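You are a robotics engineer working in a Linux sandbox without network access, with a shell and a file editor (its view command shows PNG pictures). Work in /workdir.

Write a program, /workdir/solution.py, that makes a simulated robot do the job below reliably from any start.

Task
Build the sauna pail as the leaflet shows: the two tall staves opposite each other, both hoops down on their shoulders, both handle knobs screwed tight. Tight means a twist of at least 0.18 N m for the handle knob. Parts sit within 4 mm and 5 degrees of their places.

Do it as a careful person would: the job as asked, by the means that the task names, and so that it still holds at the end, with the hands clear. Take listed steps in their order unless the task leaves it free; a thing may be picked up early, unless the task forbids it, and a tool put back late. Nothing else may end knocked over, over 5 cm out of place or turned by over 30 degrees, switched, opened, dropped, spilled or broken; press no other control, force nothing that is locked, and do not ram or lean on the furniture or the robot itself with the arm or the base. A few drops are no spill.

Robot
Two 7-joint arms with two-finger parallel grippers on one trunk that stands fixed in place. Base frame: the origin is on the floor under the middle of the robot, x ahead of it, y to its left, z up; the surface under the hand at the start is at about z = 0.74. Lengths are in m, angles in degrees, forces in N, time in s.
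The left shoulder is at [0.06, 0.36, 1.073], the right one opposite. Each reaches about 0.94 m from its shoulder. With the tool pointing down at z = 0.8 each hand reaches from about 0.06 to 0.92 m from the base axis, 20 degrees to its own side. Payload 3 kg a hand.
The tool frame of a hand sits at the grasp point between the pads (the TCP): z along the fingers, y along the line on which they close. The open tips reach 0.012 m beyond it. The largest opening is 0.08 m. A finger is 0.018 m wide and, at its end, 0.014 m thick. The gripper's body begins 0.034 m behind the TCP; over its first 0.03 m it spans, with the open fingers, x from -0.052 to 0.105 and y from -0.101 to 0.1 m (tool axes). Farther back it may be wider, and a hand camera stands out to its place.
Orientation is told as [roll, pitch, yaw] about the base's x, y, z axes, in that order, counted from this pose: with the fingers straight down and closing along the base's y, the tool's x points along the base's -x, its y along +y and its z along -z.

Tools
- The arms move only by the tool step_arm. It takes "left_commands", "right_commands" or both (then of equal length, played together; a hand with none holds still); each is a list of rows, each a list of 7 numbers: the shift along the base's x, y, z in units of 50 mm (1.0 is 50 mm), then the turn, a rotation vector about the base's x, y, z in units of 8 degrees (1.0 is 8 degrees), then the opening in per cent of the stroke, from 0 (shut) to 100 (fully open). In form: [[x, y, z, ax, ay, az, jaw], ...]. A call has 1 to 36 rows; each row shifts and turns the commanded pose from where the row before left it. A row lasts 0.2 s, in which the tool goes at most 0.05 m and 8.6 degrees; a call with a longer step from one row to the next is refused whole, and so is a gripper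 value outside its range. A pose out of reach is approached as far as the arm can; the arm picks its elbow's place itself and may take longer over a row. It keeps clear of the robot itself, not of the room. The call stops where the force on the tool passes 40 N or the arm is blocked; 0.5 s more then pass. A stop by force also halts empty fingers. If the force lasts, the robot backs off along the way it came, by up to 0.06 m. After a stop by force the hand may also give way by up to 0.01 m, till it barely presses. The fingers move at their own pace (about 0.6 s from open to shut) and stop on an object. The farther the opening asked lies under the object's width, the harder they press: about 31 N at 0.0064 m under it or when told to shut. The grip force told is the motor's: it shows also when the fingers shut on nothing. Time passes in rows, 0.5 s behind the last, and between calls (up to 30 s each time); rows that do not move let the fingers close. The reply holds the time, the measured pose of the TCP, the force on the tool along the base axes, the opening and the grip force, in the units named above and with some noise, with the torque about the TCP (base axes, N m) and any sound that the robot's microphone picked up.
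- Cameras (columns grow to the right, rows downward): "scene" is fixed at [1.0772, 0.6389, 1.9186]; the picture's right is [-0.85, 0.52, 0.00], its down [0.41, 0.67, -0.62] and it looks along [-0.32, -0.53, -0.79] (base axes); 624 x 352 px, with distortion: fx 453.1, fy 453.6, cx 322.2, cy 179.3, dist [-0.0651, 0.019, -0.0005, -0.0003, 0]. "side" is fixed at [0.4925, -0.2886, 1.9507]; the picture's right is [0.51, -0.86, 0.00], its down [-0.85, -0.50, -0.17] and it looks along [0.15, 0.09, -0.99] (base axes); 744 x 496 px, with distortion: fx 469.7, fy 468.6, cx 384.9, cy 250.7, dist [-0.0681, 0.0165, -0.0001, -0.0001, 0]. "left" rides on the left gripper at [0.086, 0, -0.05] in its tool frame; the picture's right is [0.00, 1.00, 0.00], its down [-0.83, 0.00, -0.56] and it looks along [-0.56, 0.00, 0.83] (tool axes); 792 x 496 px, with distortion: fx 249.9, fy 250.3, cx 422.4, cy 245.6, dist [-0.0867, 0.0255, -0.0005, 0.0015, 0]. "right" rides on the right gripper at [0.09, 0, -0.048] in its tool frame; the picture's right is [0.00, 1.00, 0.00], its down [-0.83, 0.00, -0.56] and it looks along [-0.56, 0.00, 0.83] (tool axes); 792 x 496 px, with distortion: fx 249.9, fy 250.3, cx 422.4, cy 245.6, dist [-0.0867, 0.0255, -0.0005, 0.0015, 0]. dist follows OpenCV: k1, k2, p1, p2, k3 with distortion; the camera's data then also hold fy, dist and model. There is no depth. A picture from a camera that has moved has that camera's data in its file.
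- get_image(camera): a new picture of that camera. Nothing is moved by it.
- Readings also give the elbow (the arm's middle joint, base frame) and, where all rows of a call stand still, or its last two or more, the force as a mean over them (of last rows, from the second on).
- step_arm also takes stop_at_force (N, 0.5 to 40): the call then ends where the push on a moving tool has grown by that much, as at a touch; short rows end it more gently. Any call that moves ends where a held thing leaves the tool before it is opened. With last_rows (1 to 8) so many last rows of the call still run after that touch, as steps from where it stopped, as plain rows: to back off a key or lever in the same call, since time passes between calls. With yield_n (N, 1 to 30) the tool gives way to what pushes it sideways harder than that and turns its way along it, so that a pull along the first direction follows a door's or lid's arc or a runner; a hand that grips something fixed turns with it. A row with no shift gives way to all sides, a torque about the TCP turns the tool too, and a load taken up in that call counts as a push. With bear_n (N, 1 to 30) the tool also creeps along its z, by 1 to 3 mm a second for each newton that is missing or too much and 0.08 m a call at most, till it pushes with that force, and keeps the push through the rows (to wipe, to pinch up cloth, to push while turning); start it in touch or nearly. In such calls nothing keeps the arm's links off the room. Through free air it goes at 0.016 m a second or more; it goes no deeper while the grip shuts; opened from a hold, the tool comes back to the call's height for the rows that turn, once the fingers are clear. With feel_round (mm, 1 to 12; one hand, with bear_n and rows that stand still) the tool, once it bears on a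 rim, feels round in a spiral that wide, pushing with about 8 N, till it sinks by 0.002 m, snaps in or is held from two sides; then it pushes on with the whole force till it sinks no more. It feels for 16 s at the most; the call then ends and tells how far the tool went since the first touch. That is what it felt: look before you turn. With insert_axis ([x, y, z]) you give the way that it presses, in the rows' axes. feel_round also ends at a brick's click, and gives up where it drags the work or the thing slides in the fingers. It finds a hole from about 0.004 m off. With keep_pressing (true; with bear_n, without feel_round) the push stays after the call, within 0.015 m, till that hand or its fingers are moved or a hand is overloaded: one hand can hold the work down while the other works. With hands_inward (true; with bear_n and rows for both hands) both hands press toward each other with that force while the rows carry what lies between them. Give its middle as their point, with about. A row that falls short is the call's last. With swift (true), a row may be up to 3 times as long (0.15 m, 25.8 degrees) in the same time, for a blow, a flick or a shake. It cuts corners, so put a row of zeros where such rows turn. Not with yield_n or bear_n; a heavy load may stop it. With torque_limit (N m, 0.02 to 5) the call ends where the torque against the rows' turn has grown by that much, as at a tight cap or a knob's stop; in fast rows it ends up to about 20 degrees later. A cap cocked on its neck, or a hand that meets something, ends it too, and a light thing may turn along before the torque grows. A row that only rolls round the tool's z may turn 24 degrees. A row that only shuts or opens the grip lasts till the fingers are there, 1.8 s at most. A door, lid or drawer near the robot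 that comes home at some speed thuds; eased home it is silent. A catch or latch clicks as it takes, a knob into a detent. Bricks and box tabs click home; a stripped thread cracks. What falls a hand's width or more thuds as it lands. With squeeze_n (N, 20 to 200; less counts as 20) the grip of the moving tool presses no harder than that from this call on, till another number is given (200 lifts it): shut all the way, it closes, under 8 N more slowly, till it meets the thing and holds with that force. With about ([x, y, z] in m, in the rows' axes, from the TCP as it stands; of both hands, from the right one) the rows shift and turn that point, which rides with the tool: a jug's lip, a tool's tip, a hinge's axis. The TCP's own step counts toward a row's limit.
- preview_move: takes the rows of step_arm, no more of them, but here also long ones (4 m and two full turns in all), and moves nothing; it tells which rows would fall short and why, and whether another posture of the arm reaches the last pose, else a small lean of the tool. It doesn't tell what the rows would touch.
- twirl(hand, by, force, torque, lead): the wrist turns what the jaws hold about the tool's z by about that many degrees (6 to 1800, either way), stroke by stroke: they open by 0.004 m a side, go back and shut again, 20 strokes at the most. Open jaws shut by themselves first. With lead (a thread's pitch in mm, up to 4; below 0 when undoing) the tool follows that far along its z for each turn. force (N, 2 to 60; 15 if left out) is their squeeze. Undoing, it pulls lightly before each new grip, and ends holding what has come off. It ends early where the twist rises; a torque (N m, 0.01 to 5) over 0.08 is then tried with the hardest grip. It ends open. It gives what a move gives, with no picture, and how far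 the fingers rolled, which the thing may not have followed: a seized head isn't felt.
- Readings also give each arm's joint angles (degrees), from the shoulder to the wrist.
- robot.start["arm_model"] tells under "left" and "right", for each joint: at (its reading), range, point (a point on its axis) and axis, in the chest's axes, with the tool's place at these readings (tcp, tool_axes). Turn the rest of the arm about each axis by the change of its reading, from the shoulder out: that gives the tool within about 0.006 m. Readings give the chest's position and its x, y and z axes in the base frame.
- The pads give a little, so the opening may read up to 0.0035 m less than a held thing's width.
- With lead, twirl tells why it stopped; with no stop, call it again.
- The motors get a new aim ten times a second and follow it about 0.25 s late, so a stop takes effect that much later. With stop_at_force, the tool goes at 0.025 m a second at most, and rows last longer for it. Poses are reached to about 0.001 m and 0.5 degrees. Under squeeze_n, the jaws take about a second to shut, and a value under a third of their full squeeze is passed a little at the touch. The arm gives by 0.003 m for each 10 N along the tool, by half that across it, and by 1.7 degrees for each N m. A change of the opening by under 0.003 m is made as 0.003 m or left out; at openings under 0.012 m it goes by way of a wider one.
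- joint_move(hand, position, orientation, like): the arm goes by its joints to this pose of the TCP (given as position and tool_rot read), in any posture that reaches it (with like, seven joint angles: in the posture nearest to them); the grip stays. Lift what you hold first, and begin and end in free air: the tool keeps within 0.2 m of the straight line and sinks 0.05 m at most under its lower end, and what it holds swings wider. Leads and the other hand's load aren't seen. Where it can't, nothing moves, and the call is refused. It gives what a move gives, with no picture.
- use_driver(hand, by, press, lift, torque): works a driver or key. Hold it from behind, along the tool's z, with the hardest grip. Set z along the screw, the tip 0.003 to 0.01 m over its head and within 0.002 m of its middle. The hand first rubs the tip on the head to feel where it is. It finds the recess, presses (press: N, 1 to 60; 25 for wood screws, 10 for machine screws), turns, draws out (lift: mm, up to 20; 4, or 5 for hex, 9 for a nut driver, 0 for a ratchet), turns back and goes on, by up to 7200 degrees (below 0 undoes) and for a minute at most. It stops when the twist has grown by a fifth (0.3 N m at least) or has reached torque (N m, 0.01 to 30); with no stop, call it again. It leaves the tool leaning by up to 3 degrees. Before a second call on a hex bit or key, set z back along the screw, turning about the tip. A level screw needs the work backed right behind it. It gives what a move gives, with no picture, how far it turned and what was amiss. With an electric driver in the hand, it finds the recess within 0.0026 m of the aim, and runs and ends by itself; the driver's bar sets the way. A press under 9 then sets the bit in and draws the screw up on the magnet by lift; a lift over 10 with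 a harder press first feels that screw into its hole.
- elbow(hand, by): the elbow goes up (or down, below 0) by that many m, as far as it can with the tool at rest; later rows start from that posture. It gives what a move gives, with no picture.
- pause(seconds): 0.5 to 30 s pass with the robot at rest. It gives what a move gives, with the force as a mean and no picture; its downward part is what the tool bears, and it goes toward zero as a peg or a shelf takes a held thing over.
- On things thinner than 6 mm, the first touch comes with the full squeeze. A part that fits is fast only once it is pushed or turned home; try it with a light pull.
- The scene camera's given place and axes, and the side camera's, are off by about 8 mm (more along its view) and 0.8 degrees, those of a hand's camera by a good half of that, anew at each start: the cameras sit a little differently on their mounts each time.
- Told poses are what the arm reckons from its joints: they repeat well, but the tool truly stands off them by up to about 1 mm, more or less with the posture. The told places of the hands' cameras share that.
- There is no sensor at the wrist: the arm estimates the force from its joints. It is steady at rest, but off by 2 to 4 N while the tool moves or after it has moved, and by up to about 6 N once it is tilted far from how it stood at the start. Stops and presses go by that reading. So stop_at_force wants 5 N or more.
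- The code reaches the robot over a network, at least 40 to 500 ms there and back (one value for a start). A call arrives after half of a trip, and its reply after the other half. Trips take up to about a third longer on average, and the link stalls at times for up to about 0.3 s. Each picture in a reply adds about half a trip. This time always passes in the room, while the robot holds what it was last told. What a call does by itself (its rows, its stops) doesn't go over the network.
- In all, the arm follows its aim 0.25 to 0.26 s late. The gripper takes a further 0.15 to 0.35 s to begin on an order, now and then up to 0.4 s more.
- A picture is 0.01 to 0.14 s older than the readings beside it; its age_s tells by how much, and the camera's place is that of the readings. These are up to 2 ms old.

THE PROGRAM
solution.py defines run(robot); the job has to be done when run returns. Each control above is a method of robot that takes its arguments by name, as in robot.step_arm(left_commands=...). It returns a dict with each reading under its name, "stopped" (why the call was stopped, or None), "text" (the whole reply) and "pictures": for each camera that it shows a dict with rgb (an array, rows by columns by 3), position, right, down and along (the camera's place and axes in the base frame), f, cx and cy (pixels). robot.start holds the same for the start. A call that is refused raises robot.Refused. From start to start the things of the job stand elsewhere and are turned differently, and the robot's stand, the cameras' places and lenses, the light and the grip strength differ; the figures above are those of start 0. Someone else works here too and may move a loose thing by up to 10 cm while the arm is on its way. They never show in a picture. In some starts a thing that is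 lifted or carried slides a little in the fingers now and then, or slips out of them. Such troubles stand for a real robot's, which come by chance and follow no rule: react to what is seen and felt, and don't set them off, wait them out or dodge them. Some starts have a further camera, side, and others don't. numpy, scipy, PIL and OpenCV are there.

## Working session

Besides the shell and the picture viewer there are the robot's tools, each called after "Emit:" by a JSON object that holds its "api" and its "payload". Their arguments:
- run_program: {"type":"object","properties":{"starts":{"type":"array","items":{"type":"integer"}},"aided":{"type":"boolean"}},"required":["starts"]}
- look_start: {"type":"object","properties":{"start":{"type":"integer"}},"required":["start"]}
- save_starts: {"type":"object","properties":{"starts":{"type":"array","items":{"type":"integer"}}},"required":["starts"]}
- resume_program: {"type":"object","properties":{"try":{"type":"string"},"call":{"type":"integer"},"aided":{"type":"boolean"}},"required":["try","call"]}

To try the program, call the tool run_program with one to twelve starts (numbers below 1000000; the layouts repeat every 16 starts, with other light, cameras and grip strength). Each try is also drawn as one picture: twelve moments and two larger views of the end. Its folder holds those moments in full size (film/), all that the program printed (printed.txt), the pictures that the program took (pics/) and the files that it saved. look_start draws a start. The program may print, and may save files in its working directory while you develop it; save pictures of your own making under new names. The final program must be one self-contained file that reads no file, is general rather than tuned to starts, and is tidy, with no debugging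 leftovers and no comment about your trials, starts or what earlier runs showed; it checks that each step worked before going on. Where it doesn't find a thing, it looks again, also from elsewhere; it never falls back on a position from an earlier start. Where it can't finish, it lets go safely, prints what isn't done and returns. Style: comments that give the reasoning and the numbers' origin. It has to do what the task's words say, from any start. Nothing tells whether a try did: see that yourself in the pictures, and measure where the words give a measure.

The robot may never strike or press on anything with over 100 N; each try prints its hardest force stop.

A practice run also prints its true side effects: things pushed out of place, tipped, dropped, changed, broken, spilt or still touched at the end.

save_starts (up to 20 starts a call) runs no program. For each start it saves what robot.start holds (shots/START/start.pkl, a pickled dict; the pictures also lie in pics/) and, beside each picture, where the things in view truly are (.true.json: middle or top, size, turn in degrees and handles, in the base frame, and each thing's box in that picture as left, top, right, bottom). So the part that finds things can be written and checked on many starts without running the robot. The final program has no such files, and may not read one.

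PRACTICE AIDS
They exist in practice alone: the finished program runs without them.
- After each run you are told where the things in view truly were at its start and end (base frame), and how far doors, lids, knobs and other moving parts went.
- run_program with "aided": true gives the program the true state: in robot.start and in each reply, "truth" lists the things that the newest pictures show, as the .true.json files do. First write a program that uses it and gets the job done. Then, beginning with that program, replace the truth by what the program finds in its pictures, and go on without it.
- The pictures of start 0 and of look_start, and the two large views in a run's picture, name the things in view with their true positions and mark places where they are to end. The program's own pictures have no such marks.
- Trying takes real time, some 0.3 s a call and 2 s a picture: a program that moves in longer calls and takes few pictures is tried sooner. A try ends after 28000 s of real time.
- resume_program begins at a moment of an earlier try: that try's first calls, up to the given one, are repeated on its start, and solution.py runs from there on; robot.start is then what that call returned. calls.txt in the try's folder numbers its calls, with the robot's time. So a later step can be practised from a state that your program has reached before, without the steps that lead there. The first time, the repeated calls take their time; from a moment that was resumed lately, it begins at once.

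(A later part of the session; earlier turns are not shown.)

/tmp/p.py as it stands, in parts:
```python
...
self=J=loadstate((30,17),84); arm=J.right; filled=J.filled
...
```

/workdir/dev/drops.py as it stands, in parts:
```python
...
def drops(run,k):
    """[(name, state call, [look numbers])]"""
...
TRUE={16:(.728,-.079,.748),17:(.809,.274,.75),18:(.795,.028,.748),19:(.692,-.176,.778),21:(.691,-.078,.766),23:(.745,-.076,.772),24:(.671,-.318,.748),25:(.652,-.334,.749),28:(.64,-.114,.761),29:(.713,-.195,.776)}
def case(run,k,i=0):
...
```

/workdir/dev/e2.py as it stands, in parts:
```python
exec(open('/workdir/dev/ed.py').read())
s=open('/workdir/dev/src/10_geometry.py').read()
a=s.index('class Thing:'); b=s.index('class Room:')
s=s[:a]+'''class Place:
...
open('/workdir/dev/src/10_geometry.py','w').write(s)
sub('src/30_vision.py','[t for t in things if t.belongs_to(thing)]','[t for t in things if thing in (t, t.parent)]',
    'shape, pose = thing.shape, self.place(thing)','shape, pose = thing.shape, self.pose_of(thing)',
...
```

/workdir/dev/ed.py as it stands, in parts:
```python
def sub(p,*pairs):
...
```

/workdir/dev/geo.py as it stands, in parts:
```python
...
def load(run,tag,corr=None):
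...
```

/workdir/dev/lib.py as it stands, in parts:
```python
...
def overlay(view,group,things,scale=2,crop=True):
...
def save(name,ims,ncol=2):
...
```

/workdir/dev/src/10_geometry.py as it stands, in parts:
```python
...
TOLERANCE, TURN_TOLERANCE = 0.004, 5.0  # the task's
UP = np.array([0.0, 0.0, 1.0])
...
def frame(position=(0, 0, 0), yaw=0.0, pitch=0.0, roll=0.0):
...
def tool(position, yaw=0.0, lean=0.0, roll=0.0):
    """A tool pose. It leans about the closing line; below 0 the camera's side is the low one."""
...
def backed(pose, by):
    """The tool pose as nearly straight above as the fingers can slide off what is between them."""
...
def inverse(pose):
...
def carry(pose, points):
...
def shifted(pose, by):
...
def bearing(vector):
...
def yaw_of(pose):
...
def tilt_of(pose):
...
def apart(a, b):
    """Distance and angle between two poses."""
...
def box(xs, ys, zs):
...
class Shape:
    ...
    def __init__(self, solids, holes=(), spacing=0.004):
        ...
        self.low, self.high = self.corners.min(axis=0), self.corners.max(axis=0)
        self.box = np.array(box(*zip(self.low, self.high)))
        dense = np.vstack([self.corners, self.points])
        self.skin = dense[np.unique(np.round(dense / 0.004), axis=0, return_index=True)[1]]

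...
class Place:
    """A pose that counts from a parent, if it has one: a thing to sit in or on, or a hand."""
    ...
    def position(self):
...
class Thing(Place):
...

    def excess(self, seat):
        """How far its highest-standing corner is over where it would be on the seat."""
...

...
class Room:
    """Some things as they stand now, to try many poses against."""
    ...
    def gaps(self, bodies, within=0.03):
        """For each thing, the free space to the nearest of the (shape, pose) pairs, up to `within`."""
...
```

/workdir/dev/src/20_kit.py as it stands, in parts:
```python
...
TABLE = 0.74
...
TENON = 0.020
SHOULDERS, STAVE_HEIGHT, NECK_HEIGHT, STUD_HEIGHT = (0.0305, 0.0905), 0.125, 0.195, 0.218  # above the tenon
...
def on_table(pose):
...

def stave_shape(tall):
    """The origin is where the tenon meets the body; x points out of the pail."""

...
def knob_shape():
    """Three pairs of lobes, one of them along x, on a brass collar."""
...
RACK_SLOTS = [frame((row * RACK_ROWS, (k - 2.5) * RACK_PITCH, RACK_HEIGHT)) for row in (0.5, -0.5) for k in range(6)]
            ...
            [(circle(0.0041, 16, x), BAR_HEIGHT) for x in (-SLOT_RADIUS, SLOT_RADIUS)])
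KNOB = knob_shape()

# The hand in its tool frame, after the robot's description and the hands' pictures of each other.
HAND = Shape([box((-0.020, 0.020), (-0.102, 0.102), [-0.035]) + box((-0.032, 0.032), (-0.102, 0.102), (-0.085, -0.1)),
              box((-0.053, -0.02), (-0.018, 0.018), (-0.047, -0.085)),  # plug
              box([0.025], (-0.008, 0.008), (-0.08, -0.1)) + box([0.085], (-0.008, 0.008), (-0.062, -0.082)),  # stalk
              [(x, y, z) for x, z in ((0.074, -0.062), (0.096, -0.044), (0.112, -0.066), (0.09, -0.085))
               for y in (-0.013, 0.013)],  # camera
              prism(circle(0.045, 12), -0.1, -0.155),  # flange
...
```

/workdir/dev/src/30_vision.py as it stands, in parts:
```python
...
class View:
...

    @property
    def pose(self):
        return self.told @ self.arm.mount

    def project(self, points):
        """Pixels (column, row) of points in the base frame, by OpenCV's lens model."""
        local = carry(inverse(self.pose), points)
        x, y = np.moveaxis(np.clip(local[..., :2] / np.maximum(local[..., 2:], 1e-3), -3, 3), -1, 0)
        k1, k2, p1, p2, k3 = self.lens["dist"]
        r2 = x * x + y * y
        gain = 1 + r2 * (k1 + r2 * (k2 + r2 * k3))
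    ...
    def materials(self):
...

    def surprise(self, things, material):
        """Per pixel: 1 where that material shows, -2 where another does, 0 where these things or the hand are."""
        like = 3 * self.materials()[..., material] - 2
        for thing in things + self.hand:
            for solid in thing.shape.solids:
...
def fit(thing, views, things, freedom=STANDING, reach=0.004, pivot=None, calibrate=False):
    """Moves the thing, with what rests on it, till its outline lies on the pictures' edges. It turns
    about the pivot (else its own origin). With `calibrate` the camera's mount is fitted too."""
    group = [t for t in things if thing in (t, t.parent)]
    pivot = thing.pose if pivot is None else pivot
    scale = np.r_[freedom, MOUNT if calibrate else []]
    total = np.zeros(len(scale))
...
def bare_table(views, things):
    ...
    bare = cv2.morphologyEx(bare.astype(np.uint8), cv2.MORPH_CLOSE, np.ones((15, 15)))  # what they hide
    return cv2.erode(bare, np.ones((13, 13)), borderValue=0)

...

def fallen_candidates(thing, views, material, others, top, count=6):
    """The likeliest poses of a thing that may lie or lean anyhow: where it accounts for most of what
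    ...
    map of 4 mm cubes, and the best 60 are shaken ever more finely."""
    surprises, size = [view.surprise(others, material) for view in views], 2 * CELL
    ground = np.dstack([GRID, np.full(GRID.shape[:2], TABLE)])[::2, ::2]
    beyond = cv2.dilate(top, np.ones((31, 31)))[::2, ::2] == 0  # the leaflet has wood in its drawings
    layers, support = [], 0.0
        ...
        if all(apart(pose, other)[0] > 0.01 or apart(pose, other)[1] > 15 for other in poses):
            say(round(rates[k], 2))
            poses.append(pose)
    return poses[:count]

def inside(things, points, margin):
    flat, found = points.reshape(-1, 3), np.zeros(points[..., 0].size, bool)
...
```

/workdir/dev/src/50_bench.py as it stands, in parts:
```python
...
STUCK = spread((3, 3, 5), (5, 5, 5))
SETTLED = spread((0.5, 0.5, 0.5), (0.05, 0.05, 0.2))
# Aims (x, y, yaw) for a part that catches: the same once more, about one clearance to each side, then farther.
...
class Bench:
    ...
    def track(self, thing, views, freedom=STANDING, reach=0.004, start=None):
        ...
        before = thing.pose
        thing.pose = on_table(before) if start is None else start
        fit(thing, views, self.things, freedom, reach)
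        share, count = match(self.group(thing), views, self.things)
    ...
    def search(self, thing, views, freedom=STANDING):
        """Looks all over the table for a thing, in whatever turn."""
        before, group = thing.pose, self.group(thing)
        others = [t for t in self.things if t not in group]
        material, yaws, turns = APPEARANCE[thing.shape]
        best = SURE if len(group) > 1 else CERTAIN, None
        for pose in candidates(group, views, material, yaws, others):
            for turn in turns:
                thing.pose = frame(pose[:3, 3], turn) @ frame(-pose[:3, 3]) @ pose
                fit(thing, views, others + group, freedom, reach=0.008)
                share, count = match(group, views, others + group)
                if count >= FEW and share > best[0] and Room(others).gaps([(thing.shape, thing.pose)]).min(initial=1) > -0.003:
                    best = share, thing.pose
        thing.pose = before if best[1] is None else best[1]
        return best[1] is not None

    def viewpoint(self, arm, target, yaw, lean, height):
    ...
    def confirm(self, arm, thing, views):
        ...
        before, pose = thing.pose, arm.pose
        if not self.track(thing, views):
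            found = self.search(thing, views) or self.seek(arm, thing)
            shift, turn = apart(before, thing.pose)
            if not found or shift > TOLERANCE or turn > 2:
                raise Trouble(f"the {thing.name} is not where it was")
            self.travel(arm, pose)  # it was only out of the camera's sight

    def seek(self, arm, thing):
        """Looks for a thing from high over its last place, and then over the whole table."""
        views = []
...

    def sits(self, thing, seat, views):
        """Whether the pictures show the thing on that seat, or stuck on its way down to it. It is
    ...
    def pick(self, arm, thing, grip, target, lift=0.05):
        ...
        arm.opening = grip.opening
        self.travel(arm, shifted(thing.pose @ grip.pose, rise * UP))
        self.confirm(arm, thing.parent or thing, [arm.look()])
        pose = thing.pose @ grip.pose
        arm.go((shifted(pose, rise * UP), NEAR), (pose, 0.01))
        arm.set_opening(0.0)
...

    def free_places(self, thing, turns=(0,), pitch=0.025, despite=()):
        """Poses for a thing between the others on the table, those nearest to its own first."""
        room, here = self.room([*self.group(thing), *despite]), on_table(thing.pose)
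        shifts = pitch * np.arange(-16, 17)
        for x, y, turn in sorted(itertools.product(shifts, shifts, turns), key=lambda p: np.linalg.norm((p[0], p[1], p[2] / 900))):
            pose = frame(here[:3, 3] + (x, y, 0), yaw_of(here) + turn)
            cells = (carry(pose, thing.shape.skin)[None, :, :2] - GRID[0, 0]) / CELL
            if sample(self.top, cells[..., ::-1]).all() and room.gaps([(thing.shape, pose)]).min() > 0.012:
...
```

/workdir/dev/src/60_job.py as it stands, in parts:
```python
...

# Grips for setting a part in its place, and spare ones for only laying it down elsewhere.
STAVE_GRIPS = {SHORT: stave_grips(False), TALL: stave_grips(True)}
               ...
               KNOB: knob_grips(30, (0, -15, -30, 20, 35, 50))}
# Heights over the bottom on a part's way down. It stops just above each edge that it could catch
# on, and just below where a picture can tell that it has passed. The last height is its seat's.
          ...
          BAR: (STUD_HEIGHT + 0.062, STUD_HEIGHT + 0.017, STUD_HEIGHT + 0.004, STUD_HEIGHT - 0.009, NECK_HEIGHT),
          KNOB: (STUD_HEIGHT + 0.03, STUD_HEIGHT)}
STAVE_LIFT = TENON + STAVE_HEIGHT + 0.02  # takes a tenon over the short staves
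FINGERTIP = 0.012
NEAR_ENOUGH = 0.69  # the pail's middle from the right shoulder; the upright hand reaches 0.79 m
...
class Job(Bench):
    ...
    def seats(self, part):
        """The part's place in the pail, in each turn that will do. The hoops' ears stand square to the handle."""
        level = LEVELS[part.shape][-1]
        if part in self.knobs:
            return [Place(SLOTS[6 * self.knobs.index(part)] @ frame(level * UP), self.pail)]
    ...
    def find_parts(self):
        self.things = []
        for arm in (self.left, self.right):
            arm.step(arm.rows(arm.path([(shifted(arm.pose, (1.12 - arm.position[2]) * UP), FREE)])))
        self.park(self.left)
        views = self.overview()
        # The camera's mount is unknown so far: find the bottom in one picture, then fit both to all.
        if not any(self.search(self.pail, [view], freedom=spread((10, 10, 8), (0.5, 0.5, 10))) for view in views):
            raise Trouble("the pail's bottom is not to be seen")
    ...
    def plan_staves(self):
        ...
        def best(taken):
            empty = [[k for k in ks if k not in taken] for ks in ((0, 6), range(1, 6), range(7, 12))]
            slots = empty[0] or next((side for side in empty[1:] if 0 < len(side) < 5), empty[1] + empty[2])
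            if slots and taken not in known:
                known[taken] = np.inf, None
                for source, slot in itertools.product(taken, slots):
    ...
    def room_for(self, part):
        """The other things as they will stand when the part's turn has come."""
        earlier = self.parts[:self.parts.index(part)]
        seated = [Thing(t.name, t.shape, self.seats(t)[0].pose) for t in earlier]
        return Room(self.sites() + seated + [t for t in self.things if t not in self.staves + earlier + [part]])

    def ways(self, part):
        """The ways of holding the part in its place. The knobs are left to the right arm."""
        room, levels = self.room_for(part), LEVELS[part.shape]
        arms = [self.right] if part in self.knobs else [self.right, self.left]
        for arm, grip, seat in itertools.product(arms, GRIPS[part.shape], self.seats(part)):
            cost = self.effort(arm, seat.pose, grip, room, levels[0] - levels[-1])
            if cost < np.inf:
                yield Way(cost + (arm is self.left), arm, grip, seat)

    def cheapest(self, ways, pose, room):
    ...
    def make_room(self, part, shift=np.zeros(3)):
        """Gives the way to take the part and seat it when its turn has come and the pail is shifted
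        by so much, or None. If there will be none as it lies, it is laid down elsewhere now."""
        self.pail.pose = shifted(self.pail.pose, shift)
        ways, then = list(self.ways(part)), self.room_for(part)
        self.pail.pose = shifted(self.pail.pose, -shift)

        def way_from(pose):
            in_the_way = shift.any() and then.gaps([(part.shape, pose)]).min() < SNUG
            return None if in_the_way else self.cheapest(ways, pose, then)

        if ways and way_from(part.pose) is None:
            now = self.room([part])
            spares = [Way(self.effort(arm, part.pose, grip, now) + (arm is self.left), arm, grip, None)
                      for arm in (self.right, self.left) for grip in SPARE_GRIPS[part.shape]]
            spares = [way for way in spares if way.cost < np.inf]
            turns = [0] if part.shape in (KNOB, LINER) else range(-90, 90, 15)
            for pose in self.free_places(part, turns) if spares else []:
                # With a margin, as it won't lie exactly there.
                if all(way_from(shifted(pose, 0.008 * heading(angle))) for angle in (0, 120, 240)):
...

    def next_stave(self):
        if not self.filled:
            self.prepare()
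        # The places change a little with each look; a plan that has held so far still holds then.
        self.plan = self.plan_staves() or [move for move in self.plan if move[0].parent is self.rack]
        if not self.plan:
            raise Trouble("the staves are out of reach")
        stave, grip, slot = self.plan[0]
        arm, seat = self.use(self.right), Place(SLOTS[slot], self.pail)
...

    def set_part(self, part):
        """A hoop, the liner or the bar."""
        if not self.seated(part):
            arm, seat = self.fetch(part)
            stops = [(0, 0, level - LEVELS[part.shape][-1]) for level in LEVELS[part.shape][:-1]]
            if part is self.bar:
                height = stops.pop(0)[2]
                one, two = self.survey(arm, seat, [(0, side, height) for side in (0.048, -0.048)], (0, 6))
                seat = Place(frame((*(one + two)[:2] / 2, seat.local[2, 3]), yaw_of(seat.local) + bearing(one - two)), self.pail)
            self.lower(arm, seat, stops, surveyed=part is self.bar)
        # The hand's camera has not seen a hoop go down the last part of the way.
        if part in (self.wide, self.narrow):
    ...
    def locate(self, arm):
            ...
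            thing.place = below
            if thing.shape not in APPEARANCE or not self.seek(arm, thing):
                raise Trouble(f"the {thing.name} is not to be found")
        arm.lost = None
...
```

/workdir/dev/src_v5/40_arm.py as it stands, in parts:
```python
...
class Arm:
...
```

```bash
cd /workdir; cat dev/mock.py; echo -----; cat dev/m_drop.py; cat dev/lg.sh; cat dev/ed.py; ls runs | tail -30; df -h /workdir | tail -1
```

```text
# offline dry run of the motion logic: ideal robot, no pictures.  mock.py [q] [v] layout[:seed] ...
import sys
exec(open('/workdir/dev/lib.py').read())
VERB='v' in sys.argv
def say(*a): pass
class Mock(Fake):
    class Refused(Exception): pass
    def __init__(s,k): super().__init__(k); s.t=0; s.n=0; s.pics=0; s.maxsw=0; s.grip=0
    def reply(s,stopped=None):
        r={'stopped':stopped,'text':'','clock':s.t}
        for a in (s.job.left,s.job.right):
            y,p,ro=tool_angles(a.pose); po=a.posture(a.pose,a.joints[6]); q=list(a.joints)
            if po: q[6]=po.last_joint
            r.update({a.name+'_position':a.position.copy(),a.name+'_tool_rot':[ro,p,y],a.name+'_gripper_width':a.width,a.name+'_contact_force':[0,0,0],a.name+'_moment':[0,0,0.3*(a.opening==0)],a.name+'_joint angles':q,a.name+'_elbow':po.elbow if po else a.elbow})
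        return r
    def step_arm(s,left_commands=None,right_commands=None,**k):
        a=s.job.left if left_commands else s.job.right; rows=left_commands or right_commands; s.t+=0.8+0.2*len(rows); s.n+=1
        P=a.pose.copy(); bad=0
        for r in rows:
            assert np.linalg.norm(r[:3])<=1 and np.linalg.norm(r[3:6])*8<=8.6,r
            P[:3,3]+=np.array(r[:3])*.05; P[:3,:3]=Rotation.from_rotvec(np.array(r[3:6])*8,degrees=True).as_matrix()@P[:3,:3]
            po=a.posture(P,a.joints[6])
            if po is None: bad+=1
            else: s.maxsw=max(s.maxsw,po.swivel); a.joints=[0]*6+[po.last_joint]
        if bad: print('   !! unreachable rows',bad,np.round(P[:3,3],3),np.round(tool_angles(P)))
        a.pose=P; a.width=rows[-1][6]*0.0008 or s.grip
        if a.held is not None and a.held.shape is KNOB and 'stop_at_force' in k and a.position[2]>0.9:
            d=min(np.linalg.norm((a.held.position-s.job.filled[j].position)[:2]) for j in (0,6))
            a.pose=shifted(a.pose,(s.job.pail.position[2]+BOTTOM_HEIGHT+STUD_HEIGHT-0.003*(d<0.003)-a.held.position[2])*UP)
        return s.reply()
    def elbow(s,**k): return s.reply()
    def pause(s,**k): return s.reply()
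    def twirl(s,**k): s.job.right.pose=shifted(s.job.right.pose,-0.006*UP); s.t+=180; return s.reply('twist')
def look(a): a.robot.pics+=1
Arm.look=look; Bench.track=lambda *a,**k:True
def follow(self,arm,view): arm.in_sight=True
Bench.follow=follow
def sits(self,t,seat,views):
    if len(views)<2: print('   !! side views',len(views))
    return True
Bench.sits=sits
def fk(self,knob,seat):
    a=self.right; a.set_opening(0.044); a.go((shifted(a.pose,0.015*UP),FINE)); knob.local=seat.local
Job.find_knob=fk
def cal(self,arm,thing,angles,views=()):
    n=len(self.views_of(arm,thing.position,angles,0.13))
    if n<3: print('   !! calibration views',n)
    arm.calibrated=True; return True
Job.calibrate=cal
_pick=Bench.pick
def pick(self,arm,thing,grip,target,*a):
    self.robot.grip=grip.width
    if target.parent is None: self.notes.append(f'move {thing.name}({arm.name[0]},{np.linalg.norm(target.position-thing.position)*100:.0f}cm,{wrap(yaw_of(target.pose)-yaw_of(thing.pose)):.0f},lean{tool_angles(grip.pose)[1]:.0f}{"" if self.filled else ",early"})')
    elif arm is self.left: self.notes.append('L:'+thing.name)
    return _pick(self,arm,thing,grip,target,*a)
Bench.pick=pick
_draw=Job.draw
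def draw(self,t,shift): self.notes.append(f'draw {np.round(shift[:2]*100)}'); return _draw(self,t,shift)
Job.draw=draw
_init=Trouble.__init__
def tinit(s,*a): _init(s,*a); VERB and print('   trouble',*a)
Trouble.__init__=tinit
def first_state(k):
    for run in (30,31,32,29,10,9,8):
        fs=sorted(glob.glob(f'/workdir/runs/{run:03d}_start*/state_*.pkl'))
        for f in fs:
            n=int(f.split('start')[1].split('/')[0])
            if n%16==k: return dict(pickle.load(open(f,'rb')),run=(run,n),n=int(f[-7:-4]))
def mockjob(k,seed=0):
    M=Mock(0); J=Job(M); M.job=J; st=first_state(k)
    if st is None: return None,None
    allt=[J.pail,J.rack,J.wide,J.narrow,J.liner,J.bar]+J.knobs+J.staves
    for t,(n,s,l,p) in zip(allt,st['T']):
        t.shape=SHAPES[s]; t.local=l if t in J.staves else on_table(l)
        if t in J.staves: t.name=n
    J.things=allt; S=loadstate(st['run'],st['n']); J.top=bare_table([loadlook(st['run'],n,S)[1] for n in looks(st['run'])[:4]],S.things); J.notes=[]
    if seed:
        rng=np.random.default_rng(seed*16+k); t=([J.pail]*2+J.parts)[seed%8]
        while True:
            pose=frame(t.position+rng.uniform(0.04,0.1)*heading(rng.uniform(0,360)),yaw_of(t.pose)+rng.uniform(-20,20)); c=carry(pose,t.shape.corners)[:,:2]
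            if J.room([t]).gaps([(t.shape,pose)]).min()>0.01 and (c>TABLE_TOP[0]-0.02).all(): break
        J.notes.append(f'[{t.name} {np.round((pose-t.pose)[:2,3]*100)}]'); t.pose=pose
    for a in (J.left,J.right): a.go((shifted(a.pose,(1.12-a.position[2])*UP),FREE))
    J.park(J.left); J.right.calibrated=True
    return J,M
if sys.argv[0].endswith('mock.py'):
  quick='q' in sys.argv
  for arg in [a for a in sys.argv[1:] if a not in 'qv']:
    J,M=mockjob(*map(int,arg.split(':'))); t=time.time()
    if J is None: continue
    try:
        if quick:
            J.attempt(J.next_stave)
            for s,g,j in J.plan_staves(): s.place=Place(SLOTS[j],J.pail)
            J.travel(J.right,tool((0.6,-0.2,1.1)))
        J.build(); J.finish(); r='ok'
    except Trouble as e: r='TROUBLE '+str(e)
    print(arg,r,f'phi={yaw_of(J.pail.pose):.0f} t={M.t:.0f} cpu={time.time()-t:.0f} sw={M.maxsw:.0f}',' '.join(J.notes),flush=True)
-----

def MAIN(robot):
    job = Job(robot); arm = job.right
    rnd = np.random.default_rng(int(robot.start['pictures']['scene']['rgb'].sum()))
    def drop(thing, goal, lo=0.0, hi=1.0):
        path = job.route(arm, goal); rows = arm.rows(path)
        i = int(len(rows) * rnd.uniform(lo, hi)); rows = rows[:i + 2]
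        for r in rows[max(0, i - 1):]: r[6] = 100 * arm.grip.opening / STROKE
        thing.place = Place(arm.grasp, arm); arm.held = None; arm.opening = arm.grip.opening
        arm.step(rows + arm.still(3)); arm.lost = thing; thing.place = Place(on_table(thing.pose))
        say('DROPPED', show(thing), 'row', i); checkpoint('dropped'); p = thing.position.copy()
        job.things.remove(thing)
        for x, y, yaw, lean in [(*p[:2], 0, 0), (*p[:2], 90, 0), (*p[:2], -90, 0), (*p[:2], 0, 30), *[(*o, 0) for o in OVERVIEW]]:
            job.views_of(arm, np.array([x, y, TABLE]), [(yaw, lean)], 0.3)
        say('VIEWS DONE'); job.things.append(thing); arm.lost = None
    job.attempt(job.find_parts)
    k = rnd.integers(0, 11)
    while len(job.filled) < k: job.attempt(job.next_stave)
    if not job.filled: job.prepare()
    stave, grip, slot = job.plan_staves()[0]; seat = Place(SLOTS[slot], job.pail)
    job.pick(job.use(arm), stave, grip, seat, STAVE_LIFT)
    drop(stave, job.holding(arm, seat, (0.006, 0, 0.06 if stave.shape is TALL else STAVE_LIFT)), 0.1, 0.9)
    knob = job.knobs[0]; way = job.make_room(knob)
    job.pick(arm, knob, way.grip, way.seat)
    drop(knob, job.holding(arm, way.seat, (0, 0, 0.02)), 0.0, 0.75)
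#!/bin/bash
# lg.sh [run] : compact log
d=/workdir/runs/$1; [ -d "$d" ] || d=$(ls -d /workdir/runs/${1:-}* | tail -1)
sed -e "s/\(left\|right\) joints allow a turn about the tool's z of: \[[-0-9., ]*\]\( | \)\?//g; s/stops so far: [0-9]*, the hardest at [0-9]* N\( | \)\?//" $d/log.txt | grep -v -e '^ *$' -e get_image -e '^ *stopped in row' | sed -e 's/np.float64//g; s/step_arm //; s/ stop=None//; s/ M=\[[^]]*\]//; s/ {} / /; s/array//g; s/  */ /g; s/stopped in row/row/; s/ (\(left\|right\) hand)//; s/the force on the tool changed by.*/TOUCH/; s/; the commanded pose.*//; s/{.stop_at_force.: 8}/touch/; s/ q=\[[^]]*\]//; s/\[ /[/g; s/ \]/]/g'
def sub(p,*pairs):
    p='/workdir/dev/'+p; s=open(p).read()
    for a,b in zip(pairs[::2],pairs[1::2]):
        assert s.count(a)==1,(p,a,s.count(a)); s=s.replace(a,b)
    open(p,'w').write(s)
035_start33
035_start34
035_start35
035_start36
035_start37
036_start26
036_start27
036_start30
036_start31
036_start37
036_start38
036_start39
036_start40
036_start41
036_start42
036_start43
036_start44
037_start41
038_start16
038_start17
038_start18
038_start19
038_start20
038_start21
038_start22
038_start23
038_start24
038_start25
038_start28
038_start29
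/dev/vda        252G   10G   72G  13% /
```

```bash
cd /workdir; cp -r dev/src dev/src_v6; cat > /tmp/e1.py <<'EOF'
exec(open('/workdir/dev/ed.py').read())
sub('src/10_geometry.py',
"""        self.box = np.array(box(*zip(self.low, self.high)))
""","""        self.box, self.middle = np.array(box(*zip(self.low, self.high))), (self.low + self.high) / 2
""",
"""    def excess(self, seat):""","""    @property
    def middle(self):
        return carry(self.pose, self.shape.middle)

    @property
    def fallen(self):
        \"\"\"Whether it is loose, yet does not stand on the table.\"\"\"
        return self.parent is None and (tilt_of(self.pose) > TURN_TOLERANCE or self.position[2] > TABLE + TOLERANCE)

    def excess(self, seat):""")
sub('src/20_kit.py',
"""def stave_shape(tall):""","""def tipped(shape, pitch, spin=0):
    \"\"\"A pose on the table, tipped over by so much.\"\"\"
    pose = frame(pitch=pitch) @ frame(yaw=spin)
    return shifted(pose, (TABLE - carry(pose, shape.corners)[:, 2].min()) * UP)


def stave_shape(tall):""",
"""KNOB = knob_shape()
""","""KNOB = knob_shape()

# What falls comes to lie on a face: a stave on its flat one or on its shoulders, a knob on its
# collar, on two lobes or on its head.
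UPRIGHT, ON_LOBES = [frame(TABLE * UP)], [tipped(KNOB, 90, spin) for spin in range(30, 360, 60)]
RESTS = {shape: [tipped(shape, -90), tipped(shape, 94)] for shape in (SHORT, TALL)}
RESTS[KNOB] = [UPRIGHT[0], ON_LOBES[0], tipped(KNOB, 180)]
""")
sub('src/30_vision.py',
"""    def surprise(self, things, material):
        \"\"\"Per pixel: 1 where that material shows, -2 where another does, 0 where these things or the hand are.\"\"\"
        like = 3 * self.materials()[..., material] - 2
""","""    def surprise(self, things):
        \"\"\"Per pixel: 1 where wood shows, -2 where something else does, 0 where these things or the hand are.\"\"\"
        like = 3 * self.materials()[..., WARM] - 2
""",
"""    about the pivot (else its own origin). With""","""    about the pivot, or else its own origin. With""",
"""    pivot = thing.pose if pivot is None else pivot
""","""    if pivot is None:
        pivot = frame(thing.middle) if thing.fallen else thing.pose
""",
"def fallen_candidates(thing, views, material, others, top, count=6):","def fallen_candidates(thing, views, others, top, count=6):",
"view.surprise(others, material)","view.surprise(others)",
"np.ones((31, 31))","np.ones((13, 13))",
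"""            say(round(rates[k], 2))
""","",
"""def inside(things""","""def lying_poses(thing):
    \"\"\"The ways in which a thing could lie flat where it is. A stave's direction shows from afar, a knob's doesn't.\"\"\"
    turns = bearing(thing.pose[:3, 2]) + np.arange(0, 360, 40 if thing.shape is KNOB else 180)
    poses = [frame(yaw=turn) @ rest for rest in RESTS[thing.shape] for turn in turns]
    return [shifted(pose, (thing.middle - carry(pose, thing.shape.middle)) * (1, 1, 0)) for pose in poses]


def flipped_poses(thing):
    \"\"\"As it is, turned over, and end for end.\"\"\"
    middle = thing.shape.middle
    return [thing.pose @ frame(middle, yaw, pitch) @ frame(-middle) for yaw in (0, 180) for pitch in (0, 180)]


def inside(things""")
sub('src/50_bench.py',
"""SETTLED = spread""","""PROPPED = spread((8, 8, 8), (10, 10, 10))
SETTLED = spread""",
"""        thing.pose = on_table(before) if start is None else start
""","""        if not thing.fallen:
            thing.pose = on_table(before) if start is None else start
""",
"""        before, group = thing.pose, self.group(thing)
        others = [t for t in self.things if t not in group]
        material, yaws, turns = APPEARANCE[thing.shape]
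        best = SURE if len(group) > 1 else CERTAIN, None
        for pose in candidates(group, views, material, yaws, others):
            for turn in turns:
                thing.pose = frame(pose[:3, 3], turn) @ frame(-pose[:3, 3]) @ pose
                fit(thing, views, others + group, freedom, reach=0.008)
                share, count = match(group, views, others + group)
                if count >= FEW and share > best[0] and Room(others).gaps([(thing.shape, thing.pose)]).min(initial=1) > -0.003:
                    best = share, thing.pose
        thing.pose = before if best[1] is None else best[1]
        return best[1] is not None
""","""        group, (material, yaws, turns) = self.group(thing), APPEARANCE[thing.shape]
        poses = candidates(group, views, material, yaws, self.room(group).things)
        poses = [pose @ frame(yaw=turn) for pose in poses for turn in turns]
        return self.choose(thing, poses, views, freedom, SURE if len(group) > 1 else CERTAIN)

    def choose(self, thing, poses, views, freedom, least):
        \"\"\"Fits the thing from each of the poses, and keeps the best fit if it matches by that share.\"\"\"
        before, group, best = thing.pose, self.group(thing), None
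        room = self.room(group)
        for thing.pose in poses:
            fit(thing, views, room.things + group, freedom, reach=0.008)
            share, count = match(group, views, room.things + group)
            if count >= FEW and share > least and room.gaps([(thing.shape, thing.pose)]).min(initial=1) > -0.003:
                least, best = share, thing.pose
        thing.pose = before if best is None else best
        return best is not None
""",
"""        if not self.track(thing, views):
            found = self.search(thing, views) or self.seek(arm, thing)
            shift, turn = apart(before, thing.pose)
            if not found or shift > TOLERANCE or turn > 2:
                raise Trouble(f"the {thing.name} is not where it was")
            self.travel(arm, pose)  # it was only out of the camera's sight
""","""        if not self.track(thing, views):
            found = self.seek_fallen(arm, thing) if thing.fallen else self.search(thing, views) or self.seek(arm, thing)
            shift, turn = apart(before, thing.pose)
            if not found or shift > TOLERANCE or turn > 2:
                raise Trouble(f"the {thing.name} is not where it was")
            self.travel(arm, pose)  # it was only out of the camera's sight
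        elif apart(before, thing.pose)[1] > 15:
            raise Trouble(f"the {thing.name} is turned otherwise than it seemed")
""",
"""    def sits(self, thing""","""    def seek_fallen(self, arm, thing):
        \"\"\"As seek, for a stave or a knob that may lie or lean anyhow. Only close pictures tell its faces apart.\"\"\"
        views, last = [], thing.pose
        for spots in ([(*thing.position[:2], yaw) for yaw in (0, 90, -90)], OVERVIEW):
            for x, y, yaw in spots:
                views += self.views_of(arm, np.array([x, y, TABLE]), [(yaw, 0)], 0.3)
            if views and self.choose(thing, fallen_candidates(thing, views, self.room([thing]).things, self.top), views, PROPPED, 0.5):
                close = self.views_of(arm, thing.middle, [(0, 0), (90, 0), (-90, 0)], 0.1)
                if (self.choose(thing, lying_poses(thing), close, STANDING, CERTAIN)
                        or thing.shape is not KNOB and self.choose(thing, flipped_poses(thing), close, PROPPED, SURE)):
                    return True
        thing.pose = last
        return False

    def sits(self, thing""",
"""        self.travel(arm, shifted(thing.pose @ grip.pose, rise * UP))
""","""        self.travel(arm, backed(thing.pose @ grip.pose, rise))
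""",
"arm.go((shifted(pose, rise * UP), NEAR), (pose, 0.01))","arm.go((backed(pose, rise), NEAR), (pose, 0.01))",
"def free_places(self, thing, turns=(0,), pitch=0.025, despite=()):","def free_places(self, thing, turns=(0,), rests=UPRIGHT, pitch=0.025, despite=()):",
"""        room, here = self.room([*self.group(thing), *despite]), on_table(thing.pose)
        shifts = pitch * np.arange(-16, 17)
        for x, y, turn in sorted(itertools.product(shifts, shifts, turns), key=lambda p: np.linalg.norm((p[0], p[1], p[2] / 900))):
            pose = frame(here[:3, 3] + (x, y, 0), yaw_of(here) + turn)
""","""        room, here = self.room([*self.group(thing), *despite]), thing.pose
        shifts = pitch * np.arange(-16, 17)
        moves = sorted(itertools.product(shifts, shifts, turns), key=lambda move: np.linalg.norm(np.divide(move, (1, 1, 900))))
        for (x, y, turn), rest in itertools.product(moves, rests):
            pose = frame((here[0, 3] + x, here[1, 3] + y, 0), yaw_of(here) + turn) @ rest
""")
sub('src/60_job.py',
"""# Grips for setting a part""","""def lobe_grips(leans_and_backs):
    \"\"\"On two opposite lobes, about which a fallen knob can be tipped. The hand stays so far back that it clears the table.\"\"\"
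    return [Grip(tool(0.012 * UP, yaw, lean) @ frame(-back * UP), 0.029, 0.046, 2)
            for yaw in range(30, 360, 60) for lean, back in leans_and_backs]


def lying_grips(shape, stations):
    \"\"\"Across the width of a stave that lies on either face, with the fingertips 1.5 mm over the table.\"\"\"
    grips, stave = [], Room([Thing("stave", shape, np.eye(4))])
    for rest, (z, width), yaw, lean in itertools.product(RESTS[shape], stations, (0, 180), (-25, -10, 10, 25, 40)):
        pose = tool(carry(rest, z * UP), yaw, lean)
        pose = shifted(pose, (TABLE + 0.0015 - carry(pose, FINGER.corners)[:, 2].min()) * UP)
        grips.append(Grip(inverse(rest) @ pose, width, width + 0.018, abs(lean) / 60 + abs(z - stations[0][0]) / 0.05))
    return [grip for grip in grips if stave.gaps([(HAND, grip.pose)]).min() > SNUG]


# Grips for setting a part""",
"""# Heights over the bottom on""","""# Over the table the hand can lean from -35 to 55 degrees: just enough to stand a knob up in one move.
STANDING_UP = lobe_grips([(-35, 0.0115), (55, 0.0115)])
SPARE_GRIPS[KNOB] += STANDING_UP + lobe_grips([(-125, 0.016), (145, 0.016)] + [(s * a, 0.005) for s in (-1, 1) for a in (65, 90, 115)])
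# A fallen stave goes back into the rack: a short one held by its middle, a tall one by its neck, over the short ones.
STEPS, BY_THE_NECK = [(0.06, 0.0445), (0.015, 0.0465), (0.105, 0.0425)], [(0.16, 0.028)]  # heights on it, widths there
for kind, stations in ((SHORT, STEPS[:1]), (TALL, BY_THE_NECK)):
    GRIPS[kind] = STAVE_GRIPS[kind] + [grip for grip in lying_grips(kind, stations) if grip.pose[2, 2] < 0]
    SPARE_GRIPS[kind] = lying_grips(kind, STEPS + BY_THE_NECK * (kind is TALL))
STAVE_LIFT = TENON + STAVE_HEIGHT + 0.02  # takes a tenon over the short staves
# Heights over the bottom on""",
"""          KNOB: (STUD_HEIGHT + 0.03, STUD_HEIGHT)}
STAVE_LIFT = TENON + STAVE_HEIGHT + 0.02  # takes a tenon over the short staves
""","""          KNOB: (STUD_HEIGHT + 0.03, STUD_HEIGHT),
          SHORT: (0.06, TENON + 0.006, 0),  # over the rack
          TALL: (STAVE_LIFT, TENON + 0.006, 0)}
""",
"""        level = LEVELS[part.shape][-1]
        if part in self.knobs:""","""        if part in self.staves:  # one that has fallen
            seats = [Place(slot @ frame(yaw=yaw), self.rack) for slot in RACK_SLOTS for yaw in (0, 180)]
            standing = [t for t in self.room_for(part).things if t.parent is self.rack]
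            return [seat for seat in seats if all(apart(seat.pose, stave.pose)[0] > 0.02 for stave in standing)]
        level = LEVELS[part.shape][-1]
        if part in self.knobs:""",
"""            slots = empty[0] or next((side for side in empty[1:] if 0 < len(side) < 5), empty[1] + empty[2])
""","""            slots = empty[0] or next((side for side in empty[1:] if 0 < len(side) < 5), empty[1] + empty[2])
            slots = slots if any(sites[k].parent for k in taken if k >= 12) else []  # fallen ones come last
""",
"""        \"\"\"The other things as they will stand when the part's turn has come.\"\"\"
        earlier = self.parts[:self.parts.index(part)]
        seated = [Thing(t.name, t.shape, self.seats(t)[0].pose) for t in earlier]
        return Room(self.sites() + seated + [t for t in self.things if t not in self.staves + earlier + [part]])
""","""        \"\"\"The other things as they will stand when the part's turn has come. A fallen stave's comes
        at once if it is tall, and when the rack is empty if it is short.\"\"\"
        if part.shape is TALL:
            return self.room([part])
        earlier = [] if part in self.staves else self.parts[:self.parts.index(part)]
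        seated = [Thing(t.name, t.shape, self.seats(t)[0].pose) for t in earlier]
        return Room(self.sites() + seated + [t for t in self.things if t not in self.staves + earlier + [part]])
""",
"""        room, levels = self.room_for(part), LEVELS[part.shape]
        arms = [self.right] if part in self.knobs else [self.right, self.left]
        for arm, grip, seat in itertools.product(arms, GRIPS[part.shape], self.seats(part)):
            cost = self.effort(arm, seat.pose, grip, room, levels[0] - levels[-1])
            if cost < np.inf:
                yield Way(cost + (arm is self.left), arm, grip, seat)
""","""        room, seats, levels = self.room_for(part), self.seats(part), LEVELS[part.shape]
        for arm, grip in itertools.product([self.right] if part in self.knobs else [self.right, self.left], GRIPS[part.shape]):
            costs = [self.effort(arm, seat.pose, grip, room, levels[0] - levels[-1]) for seat in seats]
            if min(costs) < np.inf:
                yield Way(min(costs) + (arm is self.left), arm, grip, seats[np.argmin(costs)])
""",
"""        by so much, or None. If there will be none as it lies, it is laid down elsewhere now.\"\"\"
""","""        by so much, or None.\"\"\"
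""",
"""        self.pail.pose = shifted(self.pail.pose, -shift)

        def way_from(pose):
            in_the_way = shift.any() and then.gaps([(part.shape, pose)]).min() < SNUG
            return None if in_the_way else self.cheapest(ways, pose, then)
""","""        self.pail.pose = shifted(self.pail.pose, -shift)
        if part in self.staves:
            return self.lay_ready(part, ways, then, RESTS[part.shape], alone=part.shape is SHORT and len(self.filled) < 11)
        if part.fallen:
            self.lay_ready(part, [Way(0, self.right, grip, None) for grip in STANDING_UP], self.room([part]), ON_LOBES)
        return self.lay_ready(part, ways, then, UPRIGHT, alone=shift.any())

    def lay_ready(self, part, ways, room, rests, alone=False):
        \"\"\"Gives the best of the ways to take the part among the room's things, or None. If there is
        none as it lies, or it touches one of them and is to be `alone`, it is laid down elsewhere first.\"\"\"
        def way_from(pose):
            in_the_way = alone and room.gaps([(part.shape, pose)]).min() < SNUG
            return None if in_the_way else self.cheapest(ways, pose, room)
""",
"""            turns = [0] if part.shape in (KNOB, LINER) else range(-90, 90, 15)
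            for pose in self.free_places(part, turns) if spares else []:
""","""            turns = range(-180, 180, 30) if part.fallen else [0] if part.shape in (KNOB, LINER) else range(-90, 90, 15)
            for pose in self.free_places(part, turns, rests) if spares else []:
""",
"""    def next_stave(self):
        if not self.filled:
""","""    def next_stave(self):
        for stave in self.staves:
            if stave.fallen and (stave.shape is TALL or all(other.parent is not self.rack for other in self.staves)):
                self.insert(stave)
            elif stave.fallen:
                self.make_room(stave)
        if not self.filled:
""",
"""    def set_part(self, part):
        \"\"\"A hoop, the liner or the bar.\"\"\"
        if not self.seated(part):
            arm, seat = self.fetch(part)
            stops = [(0, 0, level - LEVELS[part.shape][-1]) for level in LEVELS[part.shape][:-1]]
            if part is self.bar:
                height = stops.pop(0)[2]
                one, two = self.survey(arm, seat, [(0, side, height) for side in (0.048, -0.048)], (0, 6))
                seat = Place(frame((*(one + two)[:2] / 2, seat.local[2, 3]), yaw_of(seat.local) + bearing(one - two)), self.pail)
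            self.lower(arm, seat, stops, surveyed=part is self.bar)
""","""    def insert(self, part):
        arm, seat = self.fetch(part)
        stops = [(0, 0, level - LEVELS[part.shape][-1]) for level in LEVELS[part.shape][:-1]]
        if part is self.bar:
            height = stops.pop(0)[2]
            one, two = self.survey(arm, seat, [(0, side, height) for side in (0.048, -0.048)], (0, 6))
            seat = Place(frame((*(one + two)[:2] / 2, seat.local[2, 3]), yaw_of(seat.local) + bearing(one - two)), self.pail)
        self.lower(arm, seat, stops, surveyed=part is self.bar)

    def set_part(self, part):
        \"\"\"A hoop, the liner or the bar.\"\"\"
        if not self.seated(part):
            self.insert(part)
""",
"""            if thing.shape not in APPEARANCE or not self.seek(arm, thing):
""","""            if not (self.seek_fallen if thing.shape in RESTS else self.seek)(arm, thing):
""",
"""        for arm in (self.left, self.right):
            for place in itertools.islice(self.free_places(arm.held), 0, 40, 8) if arm.held else []:
""","""        for arm in (self.left, self.right):
            with suppress(Trouble, self.robot.Refused):
                if arm.held is not None:
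                    self.put_back(arm)
            for place in itertools.islice(self.free_places(arm.held), 0, 40, 8) if arm.held else []:
""")
EOF
python /tmp/e1.py; cat > dev/t21.py <<'EOF'
exec(open('/workdir/dev/lib.py').read()); exec(open('/workdir/dev/drops.py').read())
import sys
say=lambda *a:0
ims=[]; OUT={}
for k in [int(a) for a in sys.argv[1:]] or TRUE:
    J,t,vs=case(38,k); t0=time.time()
    for n in (3,len(vs)):
        v=vs[:3]+vs[4:] if n>3 else vs[:3]
        ok=J.choose(t,fallen_candidates(t,v,J.room([t]).things,J.top),v,PROPPED,0.5); s0=match([t],v,J.things)[0]
        a=ok and J.choose(t,lying_poses(t),vs,STANDING,CERTAIN); b=ok and not a and J.choose(t,flipped_poses(t),vs,PROPPED,SURE)
        print(k,t.name,n,ok,round(s0,2),'flat' if a else 'propped' if b else None,np.round(match([t],vs,J.things),2),round(1e3*np.linalg.norm(t.middle-TRUE[k])),'x up',round(t.pose[2,0],2),'z up',round(t.pose[2,2],2),len(J.filled),f'{time.time()-t0:.0f}s',flush=True)
        if a or b: OUT[k]=t.pose; break
pickle.dump(OUT,open('/workdir/dev/fallen.pkl','wb'))
EOF
OMP_NUM_THREADS=1 timeout 560 python dev/t21.py
```

```text
16 short stave 3 True 0.67 flat [  0.8 596.5] 3 x up -1.0 z up -0.07 5 9s
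17 tall stave 3 True 0.84 flat [  0.96 506.25] 2 x up 1.0 z up -0.0 1 9s
18 short stave 3 True 0.77 propped [  0.72 565.25] 2 x up -1.0 z up -0.07 7 11s
19 short stave 3 True 0.99 propped [  0.99 268.25] 2 x up 1.0 z up 0.01 6 10s
21 short stave 3 False 0.23 None [1.8000e-01 5.3475e+02] 33 x up 0.0 z up 1.0 3 7s
21 short stave 8 True 0.82 propped [  0.81 541.  ] 7 x up 0.88 z up 0.19 3 20s
23 short stave 3 False 0.03 None [3.00e-02 4.36e+02] 76 x up 0.0 z up 1.0 3 7s
23 short stave 8 True 0.59 propped [  0.86 455.5 ] 3 x up 0.93 z up 0.32 3 20s
24 short stave 3 True 0.6 propped [  0.73 671.25] 4 x up -0.99 z up -0.07 2 10s
25 short stave 3 True 0.78 flat [  0.83 694.75] 2 x up -1.0 z up -0.07 7 8s
28 short stave 3 True 0.9 propped [  0.86 648.25] 1 x up 0.62 z up 0.01 4 10s
29 short stave 3 False 0.06 None [6.0000e-02 1.1925e+02] 32 x up -0.0 z up 1.0 8 7s
29 short stave 8 False 0.06 None [6.0000e-02 1.1925e+02] 32 x up -0.0 z up 1.0 8 17s
```

```bash
cd /workdir; grep -c seek_fallen dev/src/50_bench.py; python dev/build.py final && python -c "
import time; t=time.time()
import solution as s
print(round(time.time()-t,2), {k:len(v) for k,v in zip('wide narrow liner bar knob short tall'.split(), s.GRIPS.values())}, {k:len(v) for k,v in zip('wide narrow liner bar knob short tall'.split(), s.SPARE_GRIPS.values())})"
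cat > dev/t23.py <<'EOF'
exec(open('/workdir/dev/lib.py').read()); exec(open('/workdir/dev/drops.py').read())
say=lambda *a:0
P=pickle.load(open('/workdir/dev/fallen.pkl','rb')); ims=[]
for k in (16,18,24):
    J,t,vs=case(38,k); t.pose=P[k]
    print(k,np.round(t.pose[2],3),round(1e3*(carry(t.pose,t.shape.corners)[:,2].min()-TABLE),1),[round(match([t],[v],J.things)[0],2) for v in vs])
    for v in vs[:3]:
        u=(v.project(t.middle[None])[0]*3).astype(int); ims.append(np.pad(overlay(v,[t],J.things,3)[::-1,::-1],((220,220),(220,220),(0,0)))[u[1]:u[1]+440,u[0]:u[0]+440][::-1,::-1])
save("a",ims,3)
EOF
python dev/t23.py
```

```text
2
0.74 {'wide': 4, 'narrow': 4, 'liner': 24, 'bar': 4, 'knob': 6, 'short': 18, 'tall': 20} {'wide': 108, 'narrow': 108, 'liner': 72, 'bar': 84, 'knob': 132, 'short': 51, 'tall': 66}
16 [-0.997  0.    -0.071  0.758] 1.5 [np.float64(0.81), np.float64(0.87), np.float64(0.73), np.float64(0.75), np.float64(0.93), np.float64(0.75), np.float64(0.8), np.float64(0.85)]
18 [-0.997 -0.024 -0.074  0.758] 0.6 [np.float64(0.78), np.float64(0.71), np.float64(0.78), np.float64(0.74), np.float64(0.51), np.float64(0.56), np.float64(0.72), np.float64(0.77)]
24 [-0.987  0.142 -0.072  0.759] 1.3 [np.float64(0.64), np.float64(0.7), np.float64(0.61), np.float64(0.63), np.float64(0.78), np.float64(0.83), np.float64(0.97), np.float64(0.81)]
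```

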